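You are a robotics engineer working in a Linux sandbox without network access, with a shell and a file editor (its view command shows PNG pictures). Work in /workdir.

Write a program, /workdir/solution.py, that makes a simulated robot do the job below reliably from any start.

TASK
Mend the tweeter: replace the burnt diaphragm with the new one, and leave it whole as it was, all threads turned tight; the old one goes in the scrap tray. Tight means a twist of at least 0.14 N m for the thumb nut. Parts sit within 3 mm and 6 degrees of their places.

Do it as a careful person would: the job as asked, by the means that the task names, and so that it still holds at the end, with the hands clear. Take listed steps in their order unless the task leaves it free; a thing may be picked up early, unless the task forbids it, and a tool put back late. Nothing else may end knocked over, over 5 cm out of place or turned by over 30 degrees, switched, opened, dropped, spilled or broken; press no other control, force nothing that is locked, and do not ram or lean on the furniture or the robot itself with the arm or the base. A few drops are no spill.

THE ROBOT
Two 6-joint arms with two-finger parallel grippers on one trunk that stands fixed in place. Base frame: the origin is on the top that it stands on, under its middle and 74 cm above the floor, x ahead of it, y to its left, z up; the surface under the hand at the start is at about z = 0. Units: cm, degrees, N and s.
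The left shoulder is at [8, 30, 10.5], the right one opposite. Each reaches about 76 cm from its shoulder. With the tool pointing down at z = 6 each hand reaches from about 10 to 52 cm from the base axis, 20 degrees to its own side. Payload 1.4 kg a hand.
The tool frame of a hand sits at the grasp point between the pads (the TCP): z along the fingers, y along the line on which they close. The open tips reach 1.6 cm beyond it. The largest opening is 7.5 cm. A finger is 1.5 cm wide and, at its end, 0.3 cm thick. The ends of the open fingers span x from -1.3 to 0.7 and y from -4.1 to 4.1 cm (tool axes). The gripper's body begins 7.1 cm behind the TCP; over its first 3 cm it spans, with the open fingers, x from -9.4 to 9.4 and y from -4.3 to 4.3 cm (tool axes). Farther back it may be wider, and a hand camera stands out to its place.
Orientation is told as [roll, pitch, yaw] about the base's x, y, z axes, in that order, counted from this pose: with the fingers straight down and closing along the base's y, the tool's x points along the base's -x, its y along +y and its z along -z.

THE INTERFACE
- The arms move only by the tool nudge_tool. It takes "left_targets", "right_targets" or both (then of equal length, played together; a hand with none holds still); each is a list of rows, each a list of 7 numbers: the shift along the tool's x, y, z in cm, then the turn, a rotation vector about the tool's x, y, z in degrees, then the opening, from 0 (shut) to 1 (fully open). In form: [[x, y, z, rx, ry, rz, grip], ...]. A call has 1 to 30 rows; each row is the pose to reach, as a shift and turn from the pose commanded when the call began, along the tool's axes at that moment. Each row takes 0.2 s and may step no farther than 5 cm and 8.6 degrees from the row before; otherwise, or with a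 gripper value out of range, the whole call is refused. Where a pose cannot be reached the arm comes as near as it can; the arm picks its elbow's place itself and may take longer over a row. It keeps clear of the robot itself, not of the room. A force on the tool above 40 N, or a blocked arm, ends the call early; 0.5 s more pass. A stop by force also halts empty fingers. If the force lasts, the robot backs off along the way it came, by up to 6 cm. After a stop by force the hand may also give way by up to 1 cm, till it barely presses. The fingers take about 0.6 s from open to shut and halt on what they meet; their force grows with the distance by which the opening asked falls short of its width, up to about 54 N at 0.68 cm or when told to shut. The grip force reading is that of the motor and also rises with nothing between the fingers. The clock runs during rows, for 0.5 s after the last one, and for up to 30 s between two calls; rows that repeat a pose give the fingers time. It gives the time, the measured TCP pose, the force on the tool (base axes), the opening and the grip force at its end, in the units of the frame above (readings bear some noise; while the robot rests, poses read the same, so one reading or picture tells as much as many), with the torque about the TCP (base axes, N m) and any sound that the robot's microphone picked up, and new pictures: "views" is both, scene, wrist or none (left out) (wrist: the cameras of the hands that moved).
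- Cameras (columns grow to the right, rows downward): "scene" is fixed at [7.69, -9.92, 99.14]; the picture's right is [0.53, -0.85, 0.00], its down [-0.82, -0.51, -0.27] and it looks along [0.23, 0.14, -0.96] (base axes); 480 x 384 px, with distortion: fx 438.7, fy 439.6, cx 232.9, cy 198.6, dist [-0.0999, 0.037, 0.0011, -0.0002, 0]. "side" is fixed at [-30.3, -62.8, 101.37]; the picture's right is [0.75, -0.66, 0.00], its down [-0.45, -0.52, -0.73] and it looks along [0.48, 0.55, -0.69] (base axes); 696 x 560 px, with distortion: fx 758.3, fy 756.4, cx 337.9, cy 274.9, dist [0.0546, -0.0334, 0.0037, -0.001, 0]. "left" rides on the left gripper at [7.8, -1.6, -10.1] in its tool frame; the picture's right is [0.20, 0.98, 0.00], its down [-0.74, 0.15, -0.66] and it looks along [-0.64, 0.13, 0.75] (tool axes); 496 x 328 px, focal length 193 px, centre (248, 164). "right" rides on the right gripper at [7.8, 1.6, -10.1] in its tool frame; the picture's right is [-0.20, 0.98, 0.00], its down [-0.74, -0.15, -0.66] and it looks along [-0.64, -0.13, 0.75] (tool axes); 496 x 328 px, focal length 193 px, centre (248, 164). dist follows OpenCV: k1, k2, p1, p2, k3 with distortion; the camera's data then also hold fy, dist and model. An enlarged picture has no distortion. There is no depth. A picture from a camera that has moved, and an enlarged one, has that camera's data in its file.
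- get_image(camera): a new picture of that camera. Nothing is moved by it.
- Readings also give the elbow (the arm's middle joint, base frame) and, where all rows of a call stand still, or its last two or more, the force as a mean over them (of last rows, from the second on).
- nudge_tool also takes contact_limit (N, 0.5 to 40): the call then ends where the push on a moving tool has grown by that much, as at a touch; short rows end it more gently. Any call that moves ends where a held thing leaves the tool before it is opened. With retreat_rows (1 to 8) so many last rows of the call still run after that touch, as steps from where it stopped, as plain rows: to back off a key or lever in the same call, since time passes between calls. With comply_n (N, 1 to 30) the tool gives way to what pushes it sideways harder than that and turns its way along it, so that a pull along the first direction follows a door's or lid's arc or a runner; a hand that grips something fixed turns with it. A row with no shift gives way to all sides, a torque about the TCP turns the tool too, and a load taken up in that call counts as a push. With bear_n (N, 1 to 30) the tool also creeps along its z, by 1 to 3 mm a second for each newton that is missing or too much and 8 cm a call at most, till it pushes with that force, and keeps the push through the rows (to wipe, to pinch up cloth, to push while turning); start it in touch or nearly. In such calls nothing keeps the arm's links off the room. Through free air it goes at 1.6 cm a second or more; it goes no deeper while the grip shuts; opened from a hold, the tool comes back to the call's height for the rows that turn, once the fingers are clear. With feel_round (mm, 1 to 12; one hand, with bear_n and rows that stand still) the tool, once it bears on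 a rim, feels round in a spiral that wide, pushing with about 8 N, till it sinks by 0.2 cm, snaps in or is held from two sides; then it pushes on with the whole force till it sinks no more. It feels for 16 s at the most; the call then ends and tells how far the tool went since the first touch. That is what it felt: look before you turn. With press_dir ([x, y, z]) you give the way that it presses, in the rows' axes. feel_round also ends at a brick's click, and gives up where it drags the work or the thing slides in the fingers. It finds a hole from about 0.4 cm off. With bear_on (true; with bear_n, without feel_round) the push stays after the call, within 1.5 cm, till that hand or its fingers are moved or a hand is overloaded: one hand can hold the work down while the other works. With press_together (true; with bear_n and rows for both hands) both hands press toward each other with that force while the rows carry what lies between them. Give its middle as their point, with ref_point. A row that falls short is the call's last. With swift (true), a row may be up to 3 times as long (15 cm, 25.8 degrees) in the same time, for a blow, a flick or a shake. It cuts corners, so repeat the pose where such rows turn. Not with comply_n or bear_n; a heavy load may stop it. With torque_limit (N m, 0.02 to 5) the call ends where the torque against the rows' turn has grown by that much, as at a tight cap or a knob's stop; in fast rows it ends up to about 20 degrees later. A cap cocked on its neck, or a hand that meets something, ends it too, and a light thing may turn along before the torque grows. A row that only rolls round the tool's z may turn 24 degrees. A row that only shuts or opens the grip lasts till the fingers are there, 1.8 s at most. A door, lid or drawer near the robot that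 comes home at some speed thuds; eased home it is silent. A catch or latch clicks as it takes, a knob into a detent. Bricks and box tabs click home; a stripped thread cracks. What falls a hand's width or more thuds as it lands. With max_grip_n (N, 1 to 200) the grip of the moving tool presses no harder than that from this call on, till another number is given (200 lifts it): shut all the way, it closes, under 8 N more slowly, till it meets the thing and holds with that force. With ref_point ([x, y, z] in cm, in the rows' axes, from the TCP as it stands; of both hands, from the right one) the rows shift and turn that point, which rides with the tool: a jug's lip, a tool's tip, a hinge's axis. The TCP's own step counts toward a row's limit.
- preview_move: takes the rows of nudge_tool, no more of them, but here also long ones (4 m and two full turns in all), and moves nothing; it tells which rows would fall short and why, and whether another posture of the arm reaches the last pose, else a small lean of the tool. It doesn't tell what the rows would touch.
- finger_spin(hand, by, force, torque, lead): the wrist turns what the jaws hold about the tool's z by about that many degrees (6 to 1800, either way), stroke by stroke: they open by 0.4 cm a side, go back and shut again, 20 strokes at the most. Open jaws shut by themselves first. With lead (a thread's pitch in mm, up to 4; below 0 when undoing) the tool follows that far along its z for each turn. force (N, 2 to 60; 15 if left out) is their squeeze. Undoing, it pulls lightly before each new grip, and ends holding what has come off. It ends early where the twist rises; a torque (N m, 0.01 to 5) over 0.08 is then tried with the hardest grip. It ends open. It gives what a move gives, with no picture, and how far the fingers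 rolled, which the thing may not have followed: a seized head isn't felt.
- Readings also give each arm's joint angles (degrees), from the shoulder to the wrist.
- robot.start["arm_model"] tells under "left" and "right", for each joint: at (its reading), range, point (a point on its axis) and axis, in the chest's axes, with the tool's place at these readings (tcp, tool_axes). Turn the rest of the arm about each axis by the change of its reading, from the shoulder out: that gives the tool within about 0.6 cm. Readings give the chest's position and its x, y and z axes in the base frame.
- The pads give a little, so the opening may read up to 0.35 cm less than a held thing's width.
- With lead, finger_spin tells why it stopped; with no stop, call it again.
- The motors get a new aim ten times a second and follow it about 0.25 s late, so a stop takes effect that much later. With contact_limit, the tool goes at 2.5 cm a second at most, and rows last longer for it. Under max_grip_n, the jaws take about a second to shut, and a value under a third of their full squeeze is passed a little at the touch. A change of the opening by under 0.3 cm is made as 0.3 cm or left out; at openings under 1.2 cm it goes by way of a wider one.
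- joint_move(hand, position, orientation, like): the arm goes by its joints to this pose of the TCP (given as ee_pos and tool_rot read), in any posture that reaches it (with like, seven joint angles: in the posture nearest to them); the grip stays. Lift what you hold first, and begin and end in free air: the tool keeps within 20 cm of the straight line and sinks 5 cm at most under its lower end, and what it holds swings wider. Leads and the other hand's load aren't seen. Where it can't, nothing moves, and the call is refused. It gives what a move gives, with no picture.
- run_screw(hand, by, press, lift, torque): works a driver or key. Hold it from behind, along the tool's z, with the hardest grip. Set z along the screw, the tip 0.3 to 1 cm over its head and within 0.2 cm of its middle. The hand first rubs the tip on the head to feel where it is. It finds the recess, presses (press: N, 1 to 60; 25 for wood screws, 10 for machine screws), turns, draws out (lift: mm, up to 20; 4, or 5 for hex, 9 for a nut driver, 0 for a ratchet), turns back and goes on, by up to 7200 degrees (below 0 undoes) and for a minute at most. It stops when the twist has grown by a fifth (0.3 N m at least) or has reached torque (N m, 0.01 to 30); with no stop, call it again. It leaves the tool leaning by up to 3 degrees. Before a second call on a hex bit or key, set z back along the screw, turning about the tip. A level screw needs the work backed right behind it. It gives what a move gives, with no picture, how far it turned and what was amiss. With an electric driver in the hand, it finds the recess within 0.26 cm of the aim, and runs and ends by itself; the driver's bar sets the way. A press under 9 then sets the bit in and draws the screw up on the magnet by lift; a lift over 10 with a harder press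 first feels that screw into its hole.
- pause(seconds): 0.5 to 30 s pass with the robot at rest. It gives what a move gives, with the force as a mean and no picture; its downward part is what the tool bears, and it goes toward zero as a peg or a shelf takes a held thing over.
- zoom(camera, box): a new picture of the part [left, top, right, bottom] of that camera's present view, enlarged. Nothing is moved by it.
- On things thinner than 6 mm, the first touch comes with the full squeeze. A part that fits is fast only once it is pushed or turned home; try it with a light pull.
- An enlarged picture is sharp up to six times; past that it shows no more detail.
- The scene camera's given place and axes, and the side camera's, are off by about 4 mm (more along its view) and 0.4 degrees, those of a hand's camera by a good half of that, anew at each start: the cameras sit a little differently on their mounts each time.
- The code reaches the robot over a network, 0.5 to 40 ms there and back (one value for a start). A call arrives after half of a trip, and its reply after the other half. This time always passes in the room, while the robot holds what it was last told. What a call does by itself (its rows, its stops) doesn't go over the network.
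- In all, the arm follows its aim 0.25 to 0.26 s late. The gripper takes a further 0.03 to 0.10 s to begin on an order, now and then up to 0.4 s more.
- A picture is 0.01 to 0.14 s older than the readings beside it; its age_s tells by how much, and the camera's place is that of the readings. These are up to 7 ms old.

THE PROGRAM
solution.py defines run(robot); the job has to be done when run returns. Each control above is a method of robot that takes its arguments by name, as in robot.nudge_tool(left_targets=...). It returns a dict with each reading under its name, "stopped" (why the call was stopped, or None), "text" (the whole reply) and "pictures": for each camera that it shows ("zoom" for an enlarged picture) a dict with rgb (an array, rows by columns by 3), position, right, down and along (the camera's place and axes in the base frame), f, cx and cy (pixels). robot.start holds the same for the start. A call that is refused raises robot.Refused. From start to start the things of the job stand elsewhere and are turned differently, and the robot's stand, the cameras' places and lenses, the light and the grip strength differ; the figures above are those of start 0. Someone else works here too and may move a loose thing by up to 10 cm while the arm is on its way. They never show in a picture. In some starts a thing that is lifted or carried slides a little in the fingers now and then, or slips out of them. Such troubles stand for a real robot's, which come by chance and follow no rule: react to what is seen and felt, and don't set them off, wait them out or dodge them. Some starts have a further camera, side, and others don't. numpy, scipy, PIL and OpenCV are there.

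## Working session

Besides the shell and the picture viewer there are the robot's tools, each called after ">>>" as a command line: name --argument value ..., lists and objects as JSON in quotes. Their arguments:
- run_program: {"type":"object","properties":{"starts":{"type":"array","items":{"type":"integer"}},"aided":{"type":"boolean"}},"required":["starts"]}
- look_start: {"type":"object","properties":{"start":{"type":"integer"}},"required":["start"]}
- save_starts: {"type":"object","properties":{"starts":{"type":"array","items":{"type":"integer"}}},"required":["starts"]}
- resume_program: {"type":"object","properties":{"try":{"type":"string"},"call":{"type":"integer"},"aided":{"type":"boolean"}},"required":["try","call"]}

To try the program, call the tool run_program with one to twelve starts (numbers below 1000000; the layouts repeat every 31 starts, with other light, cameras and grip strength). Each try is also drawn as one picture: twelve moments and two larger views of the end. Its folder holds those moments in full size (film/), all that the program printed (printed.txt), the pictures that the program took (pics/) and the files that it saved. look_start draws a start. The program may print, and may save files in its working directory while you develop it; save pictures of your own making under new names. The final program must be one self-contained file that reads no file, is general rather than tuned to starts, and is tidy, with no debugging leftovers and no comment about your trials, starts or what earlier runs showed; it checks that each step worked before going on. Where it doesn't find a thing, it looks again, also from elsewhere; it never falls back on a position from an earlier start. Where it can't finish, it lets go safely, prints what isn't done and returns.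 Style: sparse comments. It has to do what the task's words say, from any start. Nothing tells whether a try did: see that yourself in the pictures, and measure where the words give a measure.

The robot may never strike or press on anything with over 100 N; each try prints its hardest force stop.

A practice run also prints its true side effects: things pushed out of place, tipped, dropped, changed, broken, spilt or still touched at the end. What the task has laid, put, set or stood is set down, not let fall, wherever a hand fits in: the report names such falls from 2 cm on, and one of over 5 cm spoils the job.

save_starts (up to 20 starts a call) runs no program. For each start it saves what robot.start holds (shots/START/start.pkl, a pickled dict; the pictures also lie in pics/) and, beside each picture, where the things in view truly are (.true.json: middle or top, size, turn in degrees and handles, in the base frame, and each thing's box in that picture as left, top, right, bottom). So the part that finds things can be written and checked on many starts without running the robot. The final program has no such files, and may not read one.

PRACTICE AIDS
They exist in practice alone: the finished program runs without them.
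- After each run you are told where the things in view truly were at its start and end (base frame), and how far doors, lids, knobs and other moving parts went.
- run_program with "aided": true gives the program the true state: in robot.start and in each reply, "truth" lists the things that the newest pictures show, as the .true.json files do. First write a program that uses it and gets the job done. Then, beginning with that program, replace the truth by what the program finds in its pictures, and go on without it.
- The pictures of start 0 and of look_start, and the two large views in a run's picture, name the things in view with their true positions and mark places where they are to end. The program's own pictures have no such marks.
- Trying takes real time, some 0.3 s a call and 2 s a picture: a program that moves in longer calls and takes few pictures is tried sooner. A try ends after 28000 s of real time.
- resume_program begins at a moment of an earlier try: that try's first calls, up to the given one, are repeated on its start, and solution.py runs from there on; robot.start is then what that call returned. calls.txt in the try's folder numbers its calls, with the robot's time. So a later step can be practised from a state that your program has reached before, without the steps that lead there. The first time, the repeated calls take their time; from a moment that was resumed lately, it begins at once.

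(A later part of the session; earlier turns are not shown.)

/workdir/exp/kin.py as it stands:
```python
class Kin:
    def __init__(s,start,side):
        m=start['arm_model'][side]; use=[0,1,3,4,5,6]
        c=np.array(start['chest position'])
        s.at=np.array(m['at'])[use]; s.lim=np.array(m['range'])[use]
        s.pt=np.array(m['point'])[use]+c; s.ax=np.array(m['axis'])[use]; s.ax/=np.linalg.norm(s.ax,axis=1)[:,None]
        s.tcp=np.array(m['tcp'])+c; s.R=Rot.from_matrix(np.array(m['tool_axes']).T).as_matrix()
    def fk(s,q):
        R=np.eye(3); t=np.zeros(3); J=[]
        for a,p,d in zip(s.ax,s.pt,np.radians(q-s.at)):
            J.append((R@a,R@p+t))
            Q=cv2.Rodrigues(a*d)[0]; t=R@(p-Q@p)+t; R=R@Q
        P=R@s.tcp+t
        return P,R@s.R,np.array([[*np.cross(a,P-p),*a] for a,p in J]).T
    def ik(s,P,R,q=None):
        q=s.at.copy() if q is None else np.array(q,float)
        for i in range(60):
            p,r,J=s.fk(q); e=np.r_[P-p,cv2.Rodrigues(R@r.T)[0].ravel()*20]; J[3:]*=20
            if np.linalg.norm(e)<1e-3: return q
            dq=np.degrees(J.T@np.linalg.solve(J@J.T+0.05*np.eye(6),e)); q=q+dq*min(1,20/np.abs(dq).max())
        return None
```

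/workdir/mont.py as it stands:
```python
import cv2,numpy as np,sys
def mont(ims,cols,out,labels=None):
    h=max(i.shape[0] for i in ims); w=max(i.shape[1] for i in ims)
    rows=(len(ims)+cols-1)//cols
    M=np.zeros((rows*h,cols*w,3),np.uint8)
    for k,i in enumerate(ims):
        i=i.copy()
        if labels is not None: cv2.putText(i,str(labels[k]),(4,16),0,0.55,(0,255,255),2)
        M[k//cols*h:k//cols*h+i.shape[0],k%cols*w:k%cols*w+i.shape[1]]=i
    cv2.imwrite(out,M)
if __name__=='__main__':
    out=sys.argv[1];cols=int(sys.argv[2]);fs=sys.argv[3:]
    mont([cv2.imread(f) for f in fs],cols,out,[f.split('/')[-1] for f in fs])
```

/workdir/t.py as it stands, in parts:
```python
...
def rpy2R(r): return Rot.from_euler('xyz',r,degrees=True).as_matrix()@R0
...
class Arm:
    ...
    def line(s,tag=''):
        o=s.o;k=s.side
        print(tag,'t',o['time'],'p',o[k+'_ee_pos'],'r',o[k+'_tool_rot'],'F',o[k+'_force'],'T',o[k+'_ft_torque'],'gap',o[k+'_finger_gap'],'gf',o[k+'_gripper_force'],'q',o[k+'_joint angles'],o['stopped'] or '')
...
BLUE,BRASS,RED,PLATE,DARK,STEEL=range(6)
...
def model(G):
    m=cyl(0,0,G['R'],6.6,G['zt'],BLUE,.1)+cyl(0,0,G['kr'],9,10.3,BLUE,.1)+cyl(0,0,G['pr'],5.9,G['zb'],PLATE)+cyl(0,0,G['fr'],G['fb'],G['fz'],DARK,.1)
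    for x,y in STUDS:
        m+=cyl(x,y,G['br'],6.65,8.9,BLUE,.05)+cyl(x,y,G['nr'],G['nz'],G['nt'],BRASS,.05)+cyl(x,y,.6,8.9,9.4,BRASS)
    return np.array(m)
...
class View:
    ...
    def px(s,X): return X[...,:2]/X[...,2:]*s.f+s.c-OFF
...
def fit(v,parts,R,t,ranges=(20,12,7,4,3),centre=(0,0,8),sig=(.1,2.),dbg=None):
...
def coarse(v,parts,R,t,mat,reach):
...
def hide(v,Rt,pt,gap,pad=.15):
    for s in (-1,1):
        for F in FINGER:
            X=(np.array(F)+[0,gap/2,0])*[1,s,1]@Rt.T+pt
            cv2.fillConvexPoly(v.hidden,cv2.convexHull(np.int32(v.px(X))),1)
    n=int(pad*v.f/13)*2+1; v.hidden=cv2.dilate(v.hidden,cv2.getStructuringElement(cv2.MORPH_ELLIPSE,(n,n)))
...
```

View /workdir/v/a.png

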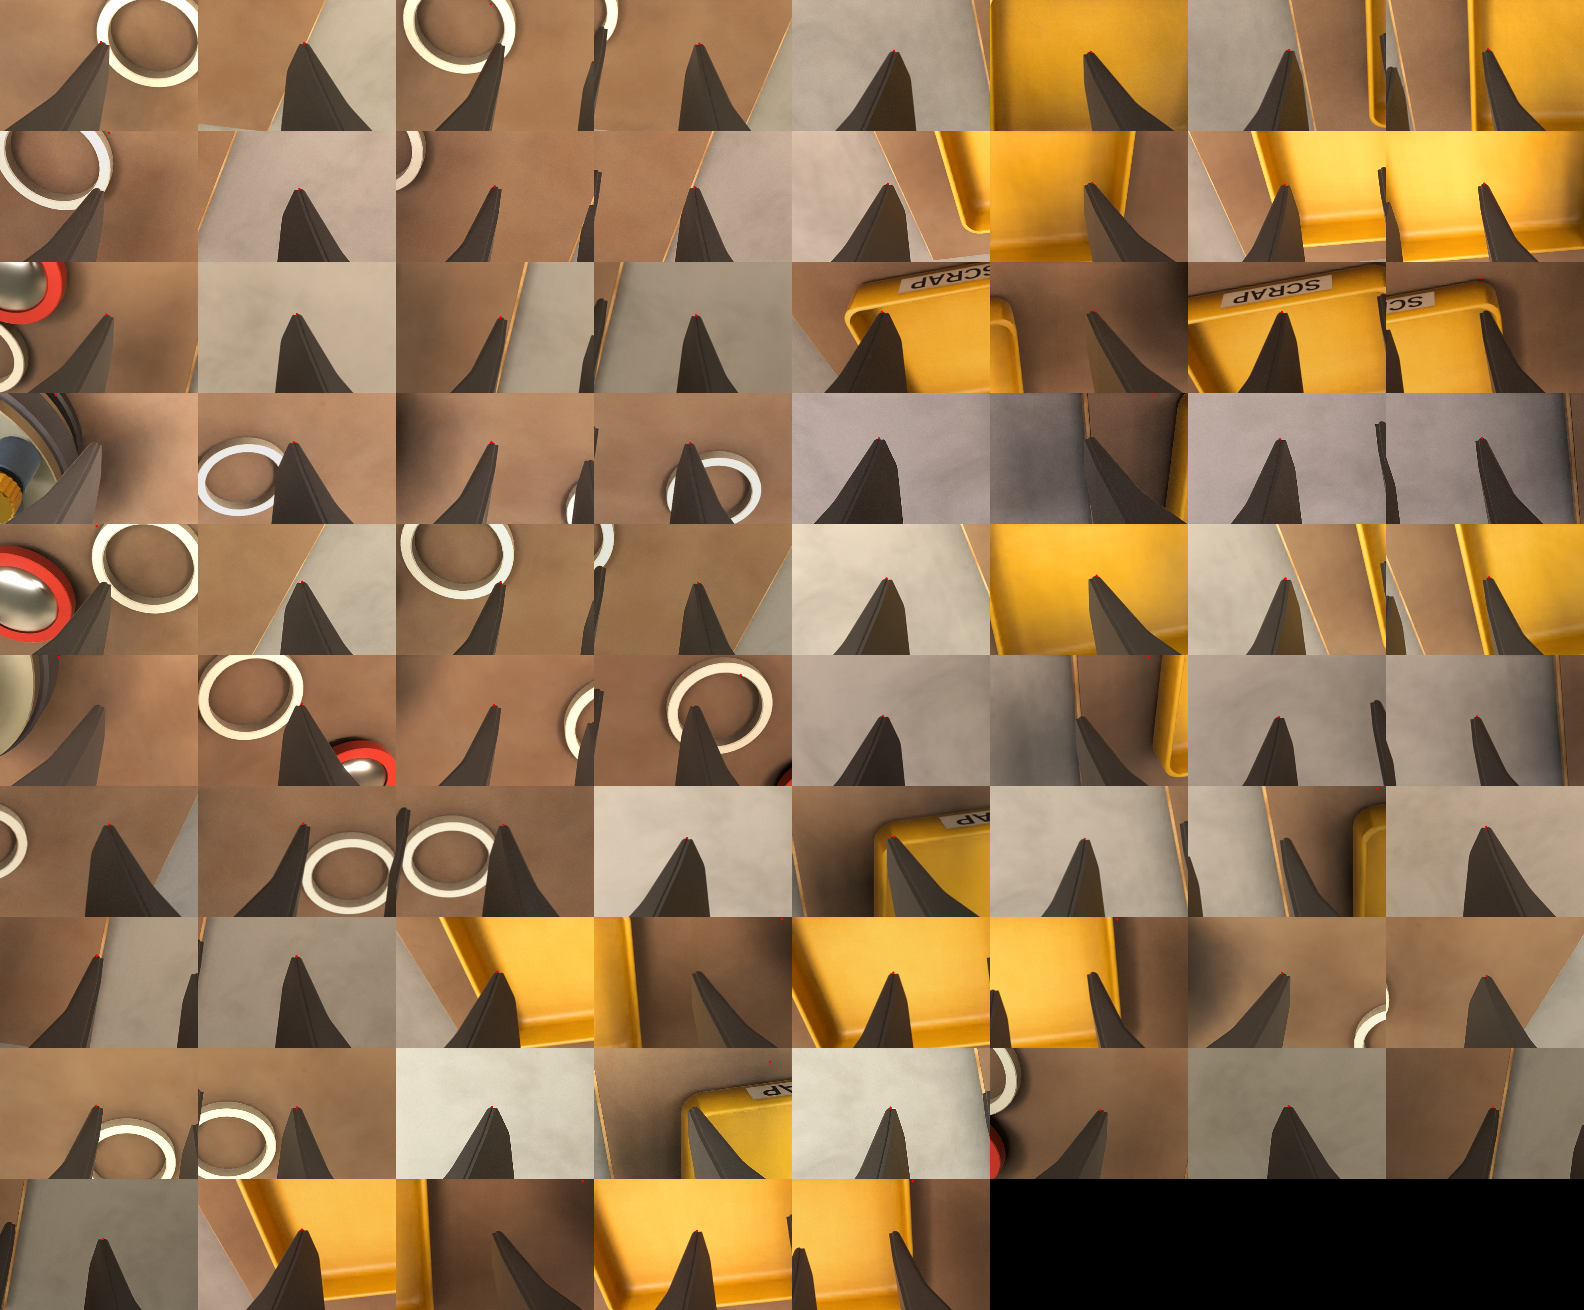

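```bash
cd /workdir; cat exp/base.py exp/kin.py exp/vis0.py - > t.py <<'E'
from mont import mont
from scipy.optimize import least_squares
def mount(sd):
    sg=1 if sd=='left' else -1
    return None
W=[];Ms={'left':[],'right':[]}
for s in range(31):
    st=pickle.load(open(f'shots/{s}/start.pkl','rb'))
    for sd in Ms:
        v=View(st['pictures'][sd]); Rt=rpy2R(st[sd+'_tool_rot']); Ms[sd].append([*(Rt.T@(v.t-st[sd+'_ee_pos'])),*Rot.from_matrix(Rt.T@v.R).as_rotvec(degrees=True)])
for sd in Ms: print(sd,np.round(np.mean(Ms[sd],0),3).tolist(),np.std(Ms[sd],0)); Ms[sd]=np.mean(Ms[sd],0)
for n,s in enumerate([0,2,4,6,7,13,15,16,20,27]):
    D=pickle.load(open(f'runs/008_start{s}/d.pkl','rb'))
    for w in D['tips']:
        sd=w['side']; W.append(dict(v=View(w['q']),k=2*n+(sd=='right'),s=w['s'],gap=w['gap'],sd=sd,R=Rot.from_rotvec(Ms[sd][3:],degrees=True).as_matrix(),c=Ms[sd][:3]))
def verts(g): return np.array([[g[0],g[1],-.6],[g[2],g[3],1.3],[g[4],g[5],1.6],[g[6],0.02,1.6],[g[7],0,1.5],[g[8],0,1.5],[g[9],0,-1.]])
g=np.array([.9,.75,.55,.35,.45,.25,.45,.45,-.8,-3.1])
def pts(w,g,off):
    V=verts(g); P=[];T=[]
    segs=[(0,1,14),(2,3,4)]+([(4,5,8),(5,6,10)] if w['gap']>5 or w['s']==(1 if w['sd']=='left' else -1) else [])
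    for a,b,n in segs:
        u=(np.arange(n)+1)/(n+1); P.append(V[a]+u[:,None]*(V[b]-V[a])); T.append(np.tile(V[b]-V[a],(n,1)))
    P=(np.vstack(P)+[0,w['gap']/2,0])*[1,w['s'],1]; T=np.vstack(T)*[1,w['s'],1]
    X=(P-w['c']-off)@w['R']; uv=w['v'].px(X); tn=w['v'].px(X+.01*T@w['R'])-uv; tn/=np.linalg.norm(tn,axis=1,keepdims=True)
    return uv,np.c_[-tn[:,1],tn[:,0]]*w['s']
def grad(v):
    L=np.log(v.im.max(2)+10); return cv2.Sobel(L,cv2.CV_32F,1,0)/8,cv2.Sobel(L,cv2.CV_32F,0,1)/8
def samp(G_,q,N):
    q=q.astype(np.float32); return sum(cv2.remap(G_[i],q[...,0],q[...,1],cv2.INTER_LINEAR)*N[:,i:i+1] for i in (0,1))
offs=np.zeros((20,3))
for w in W:
    w['G']=grad(w['v']); uv,N=pts(w,g,np.zeros(3)); Gb=[cv2.GaussianBlur(x,(0,0),2) for x in w['G']]
    S=np.mgrid[-60:61:2,-60:61:2].reshape(2,-1).T
    sc=np.clip(samp(Gb,uv[:,None]+S[None],N),-.03,.03).sum(0); w['sh']=S[sc.argmax()]
for k in range(20):
    sh=np.median([w['sh'] for w in W if w['k']==k],0); w=[w for w in W if w['k']==k][0]; offs[k]=-w['R']@[*(sh*14/w['v'].f),0]
for L in (12,8,5,3,3):
    for w in W:
        uv,N=pts(w,g,offs[w['k']]); s=np.arange(-L,L+.1,.25); pr=samp(w['G'],uv[:,None]+s[None,:,None]*N[:,None],N)
        w['goal']=uv+s[pr.argmax(1)][:,None]*N; w['N']=N; w['ok']=pr.max(1)>.02
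    def res(x):
        o=x[10:].reshape(-1,3)
        return np.concatenate([((pts(w,x[:10],o[w['k']])[0]-w['goal'])*w['N']).sum(1)*w['ok'] for w in W]+[o.mean(0)*100,(x[:10]-g)*2])
    r=least_squares(res,np.r_[g,offs.ravel()],loss='cauchy',f_scale=max(1,L/3),max_nfev=8); g=r.x[:10]; offs=r.x[10:].reshape(-1,3)
    print(L,g,np.median(np.abs(r.fun)))
print(np.round(verts(g),2).tolist()); print(offs.T, offs.std(0))
ims=[]
for w in W[::5]:
    im=w['v'].rgb[:,:,::-1].copy()
    for p in pts(w,g,offs[w['k']])[0]: cv2.circle(im,tuple(np.int32(p*16)),20,(0,255,0),-1,cv2.LINE_AA,4)
    ims.append(im[60:,100:400])
mont(ims[:12],6,'v/a.png')
E
time python3 t.py
```

```text
left [7.837, -1.616, -10.033, -34.345, -27.975, 74.704] [0.1  0.11 0.01 0.06 0.06 0.06]
right [7.809, 1.627, -10.107, -29.494, -36.257, 96.824] [0.07 0.07 0.02 0.05 0.07 0.06]
12 [ 0.63  0.7   0.56  0.33  0.55  0.25  0.5   0.45 -0.44 -2.93] 0.40161557105848456
8 [ 0.58  0.67  0.58  0.32  0.56  0.25  0.47  0.45 -0.46 -2.87] 0.3617562268840106
5 [ 0.57  0.67  0.57  0.33  0.56  0.25  0.46  0.45 -0.49 -2.8 ] 0.3090637201948191
3 [ 0.57  0.67  0.57  0.33  0.55  0.25  0.46  0.46 -0.51 -2.74] 0.2680519687818412
3 [ 0.57  0.67  0.57  0.33  0.55  0.25  0.46  0.46 -0.51 -2.74] 0.26621786296373834
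[[0.57, 0.67, -0.6], [0.57, 0.33, 1.3], [0.55, 0.25, 1.6], [0.46, 0.02, 1.6], [0.46, 0.0, 1.5], [-0.51, 0.0, 1.5], [-2.74, 0.0, -1.0]]
[[-0.17  0.1   0.12 -0.09  0.38 -0.28 -0.04 -0.32  0.14 -0.18 -0.03  0.17 -0.35 -0.22 -0.11  0.07 -0.08  0.2   0.36  0.36]
 [-0.09 -0.02  0.02  0.03 -0.08 -0.05  0.09  0.   -0.03 -0.19  0.08  0.21 -0.03  0.03 -0.02 -0.02  0.06 -0.03 -0.27 -0.16]
 [-0.02 -0.21  0.24  0.13 -0.44  0.39 -0.2   0.34  0.09  0.4   0.06  0.14 -0.1   0.28 -0.19  0.03  0.31  0.19 -0.4  -0.3 ]] [0.22 0.1  0.25]
real	0m17.685s
user	0m20.796s
sys	0m0.371s
```

View /workdir/v/a.png

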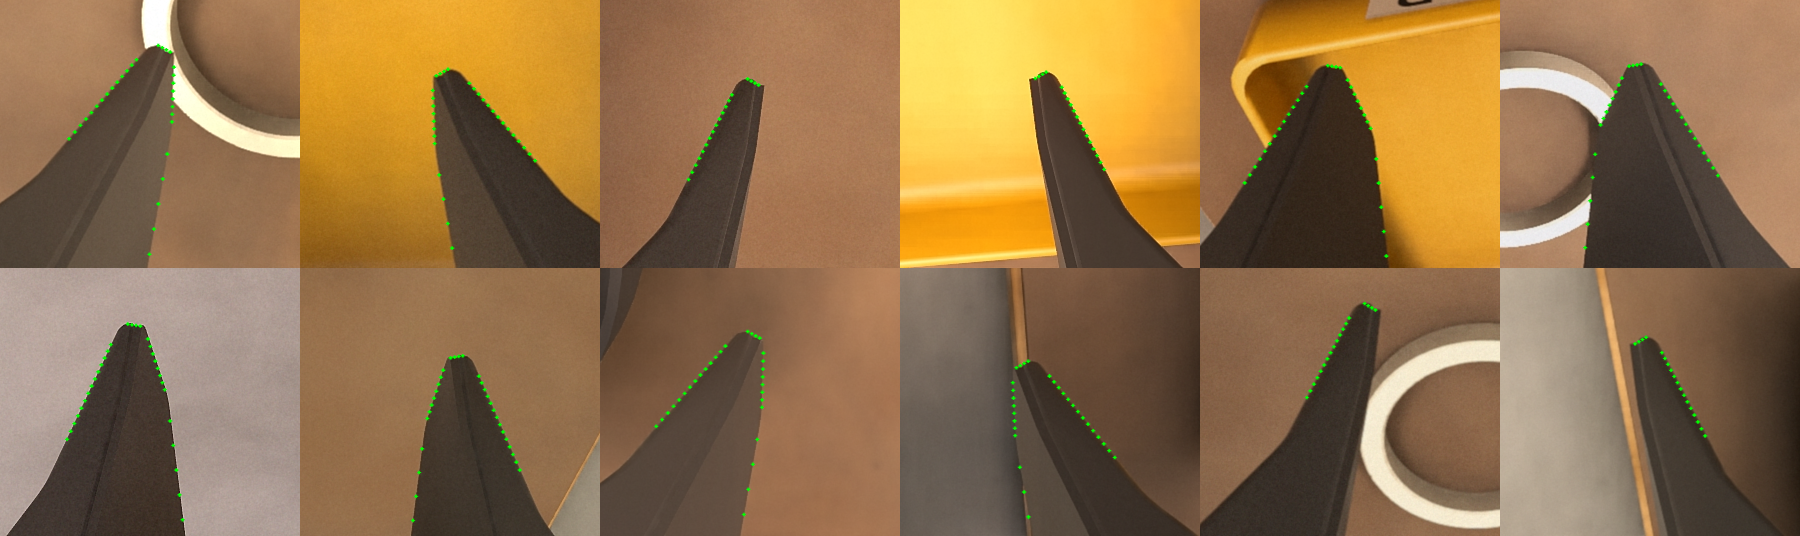

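```bash
cd /workdir
cat exp/base.py exp/kin.py exp/vis0.py - > t.py <<'E'
parts=model(G)
for s in [0,4,13,15]:
    D=pickle.load(open(f'runs/008_start{s}/d.pkl','rb'));c=D['c']*[1,1,0]
    for j,w in enumerate(D['views']):
        v=View(w['z']); o=w['o'];sd=w['side']; Rt=rpy2R(o[sd+'_tool_rot']);pt=np.array(o[sd+'_ee_pos'])
        Rct,pct=v.R.T@Rt,v.R.T@(pt-v.t)
        hide(v,Rct,pct,o[sd+'_finger_gap'],.35)
        R,t=v.R.T,v.R.T@(c-v.t)
        t=coarse(v,parts,R,t,BLUE,100)
        R,t,q=fit(v,parts,R,t,(30,24,20,16,12,9,7,4,3))
        Rtrue=R.T@Rct; ptrue=R.T@(pct-t)+c
        print(s,j,'%.2f'%q,Rt.T@(v.t-pt),v.t-w['p']['position'],'err',ptrue-pt,Rot.from_matrix(Rtrue@Rt.T).as_rotvec(degrees=True),'tool',Rot.from_matrix(Rt.T@Rtrue).as_rotvec(degrees=True),o[sd+'_joint angles'][6])
E
python3 t.py
```

```text
0 0 0.82 [  7.92  -1.67 -10.03] [0. 0. 0.] err [ 0.25 -0.29 -0.23] [ 1.59 -0.35 -2.05] tool [-1.33  0.94  2.05] -0.2
0 1 0.81 [  7.81  -1.72 -10.02] [0. 0. 0.] err [ 0.24 -0.17 -0.18] [ 1.53 -0.68 -1.78] tool [-0.18  1.67  1.78] -54.7
0 2 0.89 [  7.96  -1.57 -10.04] [-0.01  0.    0.  ] err [ 0.22 -0.02 -0.21] [ 0.78 -0.17 -2.11] tool [-0.72 -0.34  2.11] 54.6
0 3 0.86 [  7.88  -1.5  -10.04] [0. 0. 0.] err [ 0.31  0.17 -0.17] [ 0.57  0.03 -1.69] tool [-0.41 -0.4   1.69] 84.1
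0 4 0.94 [  8.01  -1.55 -10.08] [-0.04  0.    0.03] err [ 0.41  0.14 -0.2 ] [ 0.89 -0.11 -1.78] tool [-0.83 -0.32  1.78] 53.7
0 5 0.91 [  7.95  -1.71 -10.04] [-0.01  0.    0.  ] err [ 0.34 -0.07 -0.09] [ 1.18 -0.21 -1.85] tool [-0.97  0.69  1.85] -0.1
0 6 0.84 [  7.72  -1.72 -10.02] [0. 0. 0.] err [ 0.15 -0.12 -0.29] [ 1.42 -1.2  -1.77] tool [0.45 1.8  1.78] -83.7
0 7 0.85 [  7.73  -1.7  -10.02] [0. 0. 0.] err [ 0.02 -0.23 -0.22] [ 1.61 -0.84 -2.08] tool [0.61 1.7  2.09] -83.2
4 0 0.86 [  7.76   1.58 -10.12] [0. 0. 0.] err [ 0.02  0.51 -0.34] [ 2.07 -2.91 -1.99] tool [-3.06 -1.84  1.99] 54.9
4 1 0.92 [  7.9    1.59 -10.13] [0. 0. 0.] err [-0.58  1.12 -0.48] [ 1.87 -1.89 -1.99] tool [ 2.09 -1.63  1.99] -54.6
4 2 0.92 [  7.92   1.64 -10.1 ] [0. 0. 0.] err [-0.76  1.13 -0.29] [ 1.69 -2.37 -1.76] tool [ 2.91 -0.12  1.76] -84.1
4 3 0.96 [  7.89   1.6  -10.09] [0. 0. 0.] err [-0.51  1.09 -0.42] [ 1.85 -2.11 -1.94] tool [ 2.22 -1.72  1.94] -53.9
4 4 0.93 [  7.82   1.52 -10.09] [0. 0. 0.] err [-0.24  1.02 -0.42] [ 1.92 -2.52 -1.68] tool [-0.21 -3.16  1.68] -0.1
4 5 0.88 [  7.74   1.61 -10.09] [0.01 0.   0.  ] err [-0.14  0.66 -0.23] [ 2.05 -2.69 -2.05] tool [-3.37 -0.36  2.04] 83.4
4 6 0.84 [  7.73   1.6  -10.07] [0. 0. 0.] err [-0.09  0.48 -0.15] [ 1.91 -2.91 -1.85] tool [-3.48 -0.21  1.85] 83.4
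13 0 0.79 [  7.91  -1.54 -10.03] [0. 0. 0.] err [ 0.63  1.21 -0.  ] [ 5.25  3.13 -0.97] tool [-2.51  5.58  0.97] -0.2
13 1 0.77 [  7.95  -1.68 -10.03] [0. 0. 0.] err [ 0.87  1.22 -0.11] [ 5.25  2.54 -1.34] tool [2.97 5.02 1.35] -53.4
13 2 0.87 [  7.77  -1.5  -10.05] [0. 0. 0.] err [ 0.22  1.06 -0.27] [ 3.78  3.59 -1.49] tool [-4.95  1.66  1.48] 53.2
13 3 0.86 [  7.73  -1.5  -10.03] [0. 0. 0.] err [ 0.15  0.92 -0.44] [ 3.39  3.99 -1.11] tool [-5.15 -0.91  1.13] 82.9
13 4 0.85 [  7.77  -1.49 -10.03] [0. 0. 0.] err [ 0.14  0.92 -0.23] [ 3.5   4.13 -1.37] tool [-5.07  1.89  1.37] 52.3
13 5 0.91 [  7.91  -1.54 -10.04] [0. 0. 0.] err [ 0.58  1.18 -0.01] [ 4.35  3.4  -1.17] tool [-2.    5.15  1.19] 0.0
13 6 0.83 [  7.94  -1.64 -10.02] [0. 0. 0.] err [ 1.08  1.43 -0.05] [ 5.78  2.06 -1.01] tool [1.35 5.99 1.  ] -35.3
13 7 0.90 [  7.85  -1.73 -10.01] [0. 0. 0.] err [ 1.07  1.37 -0.24] [ 5.51  1.22 -1.34] tool [4.67 3.17 1.33] -82.1
13 8 0.93 [  7.89  -1.72 -10.05] [0. 0. 0.] err [ 0.89  1.28 -0.21] [ 5.03  2.02 -1.08] tool [4.51 3.   1.1 ] -81.4
15 0 0.77 [  7.9   -1.74 -10.03] [0. 0. 0.] err [ 0.42 -1.71  0.38] [ 1.34 -3.5  -7.01] tool [-3.33  1.71  7.01] -54.4
15 1 0.91 [  7.85  -1.47 -10.03] [0. 0. 0.] err [ 0.07 -0.62  0.02] [ 1.88 -3.58 -7.2 ] tool [-0.33 -4.03  7.2 ] 54.3
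15 2 0.93 [  7.78  -1.5  -10.01] [ 0.    0.   -0.01] err [-0.22 -0.55 -0.  ] [ 2.12 -3.09 -7.02] tool [ 1.45 -3.44  7.03] 84.1
15 3 0.87 [  7.83  -1.5  -10.05] [0. 0. 0.] err [ 0.16 -0.34  0.04] [ 2.01 -3.33 -6.9 ] tool [-0.33 -3.89  6.9 ] 53.7
15 4 0.90 [  7.93  -1.56 -10.06] [0.01 0.   0.  ] err [ 0.61 -0.89  0.18] [ 1.73 -3.45 -6.98] tool [-3.38 -1.93  6.96] 0.1
15 5 0.87 [  7.81  -1.77 -10.03] [0.   0.   0.01] err [-0.05 -1.93  0.49] [ 0.38 -3.87 -6.74] tool [-2.55  2.94  6.74] -83.4
15 6 0.81 [  7.84  -1.75 -10.04] [0. 0. 0.] err [ 0.09 -1.88  0.46] [ 1.27 -3.64 -6.99] tool [-2.16  3.21  6.98] -83.4
```

```bash
cd /workdir; cat > src/a_geo.py <<'E'
"""Replace the burnt diaphragm of a horn tweeter. Units: cm, degrees, N."""
import cv2
import numpy as np


class Trouble(Exception):
    """A step that cannot be completed."""


# ---------------------------------------------------------------- poses

def turn(vec):
    return cv2.Rodrigues(np.radians(np.asarray(vec, float)))[0]


def angles(R):
    axis = np.array([R[2, 1] - R[1, 2], R[0, 2] - R[2, 0], R[1, 0] - R[0, 1]]) / 2
    sin, cos = np.linalg.norm(axis), (np.trace(R) - 1) / 2
    if sin < 1e-6 and cos < 0:
        return np.degrees(cv2.Rodrigues(R)[0].ravel())
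    return np.degrees(axis * np.arctan2(sin, cos) / max(sin, 1e-12))


def pose(p=(0, 0, 0), R=None):
    T = np.eye(4)
    T[:3, 3] = p
    if R is not None:
        T[:3, :3] = R
    return T


def inv(T):
    return pose(-T[:3, :3].T @ T[:3, 3], T[:3, :3].T)


def apply(T, points):
    return np.asarray(points, float) @ T[:3, :3].T + T[:3, 3]


def between(A, B):
    """Shift and turn from pose A to pose B, in the outer frame's axes."""
    return np.r_[B[:3, 3] - A[:3, 3], angles(B[:3, :3] @ A[:3, :3].T)]


def moved(T, step):
    step = np.asarray(step, float)
    return pose(T[:3, 3] + step[:3], turn(step[3:]) @ T[:3, :3] if len(step) > 3 else T[:3, :3])


def upright(p, yaw=0.0):
    return pose(p, turn([0, 0, yaw]))


def downward(yaw, lean=0.0):
    """Tool axes with the fingers down, leant forward about the closing line."""
    return turn([0, 0, yaw]) @ turn([0, -lean, 0]) @ np.diag([-1.0, 1, -1])


def yaw_of(T):
    return np.degrees(np.arctan2(-T[0, 1], T[1, 1]))


def tilt_of(T):
    return np.degrees(np.arccos(np.clip(T[2, 2], -1, 1)))


def wrap(angle, period=360.0):
    return (angle + period / 2) % period - period / 2


def length(v):
    return float(np.linalg.norm(v))


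class Chain:
    """The joints of one arm."""

    USED = [0, 1, 3, 4, 5, 6]

    def __init__(self, start, side):
        model = start['arm_model'][side]
        chest = pose(start['chest position'], np.array(start['chest axes']).T)
        self.home = np.array(model['at'])[self.USED]
        self.limits = np.array(model['range'])[self.USED]
        self.points = apply(chest, model['point'])[self.USED]
        axes = np.array(model['axis'])[self.USED] @ chest[:3, :3].T
        self.axes = axes / np.linalg.norm(axes, axis=1, keepdims=True)
        self.tool = chest @ pose(model['tcp'], turn(angles(np.array(model['tool_axes']).T)))
        self.foot = self.points[0, :2]

    def forward(self, q):
        """Tool pose, and its change for each degree of each joint."""
        T, axes, points = np.eye(4), [], []
        for axis, point, angle in zip(self.axes, self.points, q - self.home):
            axes.append(T[:3, :3] @ axis)
            points.append(apply(T, point))
            R = turn(axis * angle)
            T = T @ pose(point - R @ point, R)
        T = T @ self.tool
        axes = np.array(axes)
        return T, np.c_[np.radians(np.cross(axes, T[:3, 3] - np.array(points))), axes].T

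    def solve(self, T):
        q = self.home.copy()
        dx, dy = T[:2, 3] - self.foot
        bearing = np.degrees(np.arctan2(dy, dx))
        q[0] = bearing * np.sign(self.axes[0, 2])
        q[5] = wrap(yaw_of(T) - bearing) * np.sign(self.axes[5, 2])
        for _ in range(25):
            now, J = self.forward(q)
            miss = between(now, T)
            if length(miss) < 0.01:
                return q
            step = np.linalg.solve(J.T @ J + 1e-4 * np.eye(6), J.T @ miss)
            q = q + step * min(1, 20 / np.abs(step).max())
        return None

    def slack(self, q):
        """Degrees left to the nearest joint stop or to a stretched elbow."""
        if q is None:
            return -99.0
        return min((q - self.limits[:, 0]).min(), (self.limits[:, 1] - q).min(), (q[2] - 25) / 2)
E
cat src/a_geo.py exp/base.py exp/vis0.py - > t.py <<'E'
import os
parts=model(G)
if not os.path.exists('v/obs.pkl'):
  O={}
  for s in [0,2,4,6,7,13,15,16,20,27]:
    D=pickle.load(open(f'runs/008_start{s}/d.pkl','rb'));c=D['c']*[1,1,0];O[s]=[]
    for j,w in enumerate(D['views']):
        v=View(w['z']); o=w['o'];sd=w['side']; Rt=rpy2R(o[sd+'_tool_rot']);pt=np.array(o[sd+'_ee_pos'])
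        Rct,pct=v.R.T@Rt,v.R.T@(pt-v.t)
        hide(v,Rct,pct,o[sd+'_finger_gap'],.35)
        R,t=v.R.T,v.R.T@(c-v.t)
        t=coarse(v,parts,R,t,BLUE,100)
        R,t,q=fit(v,parts,R,t,(30,24,20,16,12,9,7,4,3))
        O[s].append((Chain(D['start'],sd),np.array(o[sd+'_joint angles'])[Chain.USED],pose(pt,Rt),pose(R.T@(pct-t)+c,R.T@Rct),q))
  pickle.dump(O,open('v/obs.pkl','wb'))
O=pickle.load(open('v/obs.pkl','rb'))
def design(ch,q):
    T,J=ch.forward(q)
    return np.c_[J,np.eye(6)[:,:3],np.r_[T[:3,:3],np.zeros((3,3))]]
for s,obs in O.items():
    A=[design(o[0],o[1]) for o in obs]; y=[between(o[2],o[3]) for o in obs]
    W=1/np.array([.1,.1,.1,.3,.3,.3]); P=np.diag(1/np.array([2,2,2,2,2,3,.3,.3,.3,.25,.25,.25])**2)
    def sol(idx): 
        a=np.vstack([A[i]*W[:,None] for i in idx]); b=np.concatenate([y[i]*W for i in idx]); return np.linalg.solve(a.T@a+P,a.T@b)
    n=len(obs); loo=np.array([y[i]-A[i]@sol([j for j in range(n) if j!=i]) for i in range(n)])
    print(s,sol(range(n)),'loo rms',np.sqrt((loo**2).mean(0)), 'fk',between(obs[3][0].forward(obs[3][1])[0],obs[3][2])[:3])
E
python3 t.py
```

```text
0 [ 0.36  0.56  0.    0.07  1.09 -1.52  0.14 -0.08  0.08 -0.17 -0.12 -0.06] loo rms [0.1  0.1  0.11 0.48 0.28 0.18] fk [-0.03 -0.04  0.03]
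2 [ 1.38 -0.48  0.4  -1.52  2.52  0.09 -0.32  0.09 -0.1  -0.12 -0.02  0.07] loo rms [0.09 0.06 0.04 0.4  0.17 0.09] fk [ 0.02 -0.03  0.  ]
4 [ 0.89 -1.19  0.99 -2.89 -0.14  2.77 -0.68 -0.21 -0.33 -0.33 -0.09  0.23] loo rms [0.08 0.11 0.09 0.3  0.29 0.15] fk [-0.02 -0.03  0.  ]
6 [ 0.89 -0.08 -0.09 -0.16  1.23 -2.25 -0.1  -0.09  0.06 -0.04  0.16 -0.05] loo rms [0.03 0.08 0.04 0.24 0.25 0.13] fk [-0.01  0.03  0.01]
7 [ 0.21  0.18  0.09  0.03  0.79  4.3   0.05  0.09  0.01  0.13 -0.01 -0.  ] loo rms [0.06 0.04 0.02 0.13 0.14 0.12] fk [ 0.03 -0.01  0.02]
13 [-0.53  1.9  -0.4   3.67  2.05 -1.74  1.13 -0.34  0.25  0.1  -0.02 -0.18] loo rms [0.1  0.09 0.09 0.46 0.22 0.19] fk [ 0.01 -0.03  0.04]
15 [ 2.49 -0.01 -0.57 -1.34  3.31 -4.48 -0.24 -0.19  0.02 -0.35  0.07 -0.01] loo rms [0.07 0.09 0.05 0.16 0.14 0.15] fk [ 0.    0.01 -0.  ]
16 [ 0.3   0.62  0.01  0.89  1.49  1.52  0.14 -0.11  0.07  0.05 -0.02 -0.05] loo rms [0.07 0.08 0.06 0.17 0.12 0.15] fk [0.01 0.05 0.01]
20 [ 0.87 -0.14  0.52 -0.77  1.7   1.2  -0.13 -0.01 -0.08 -0.08  0.15  0.06] loo rms [0.06 0.04 0.04 0.37 0.18 0.14] fk [-0.03 -0.05  0.04]
27 [-0.06  0.46 -0.34  1.19  0.11 -0.71  0.33  0.05  0.12  0.35 -0.17 -0.09] loo rms [0.08 0.11 0.05 0.33 0.17 0.12] fk [0.   0.02 0.06]
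```

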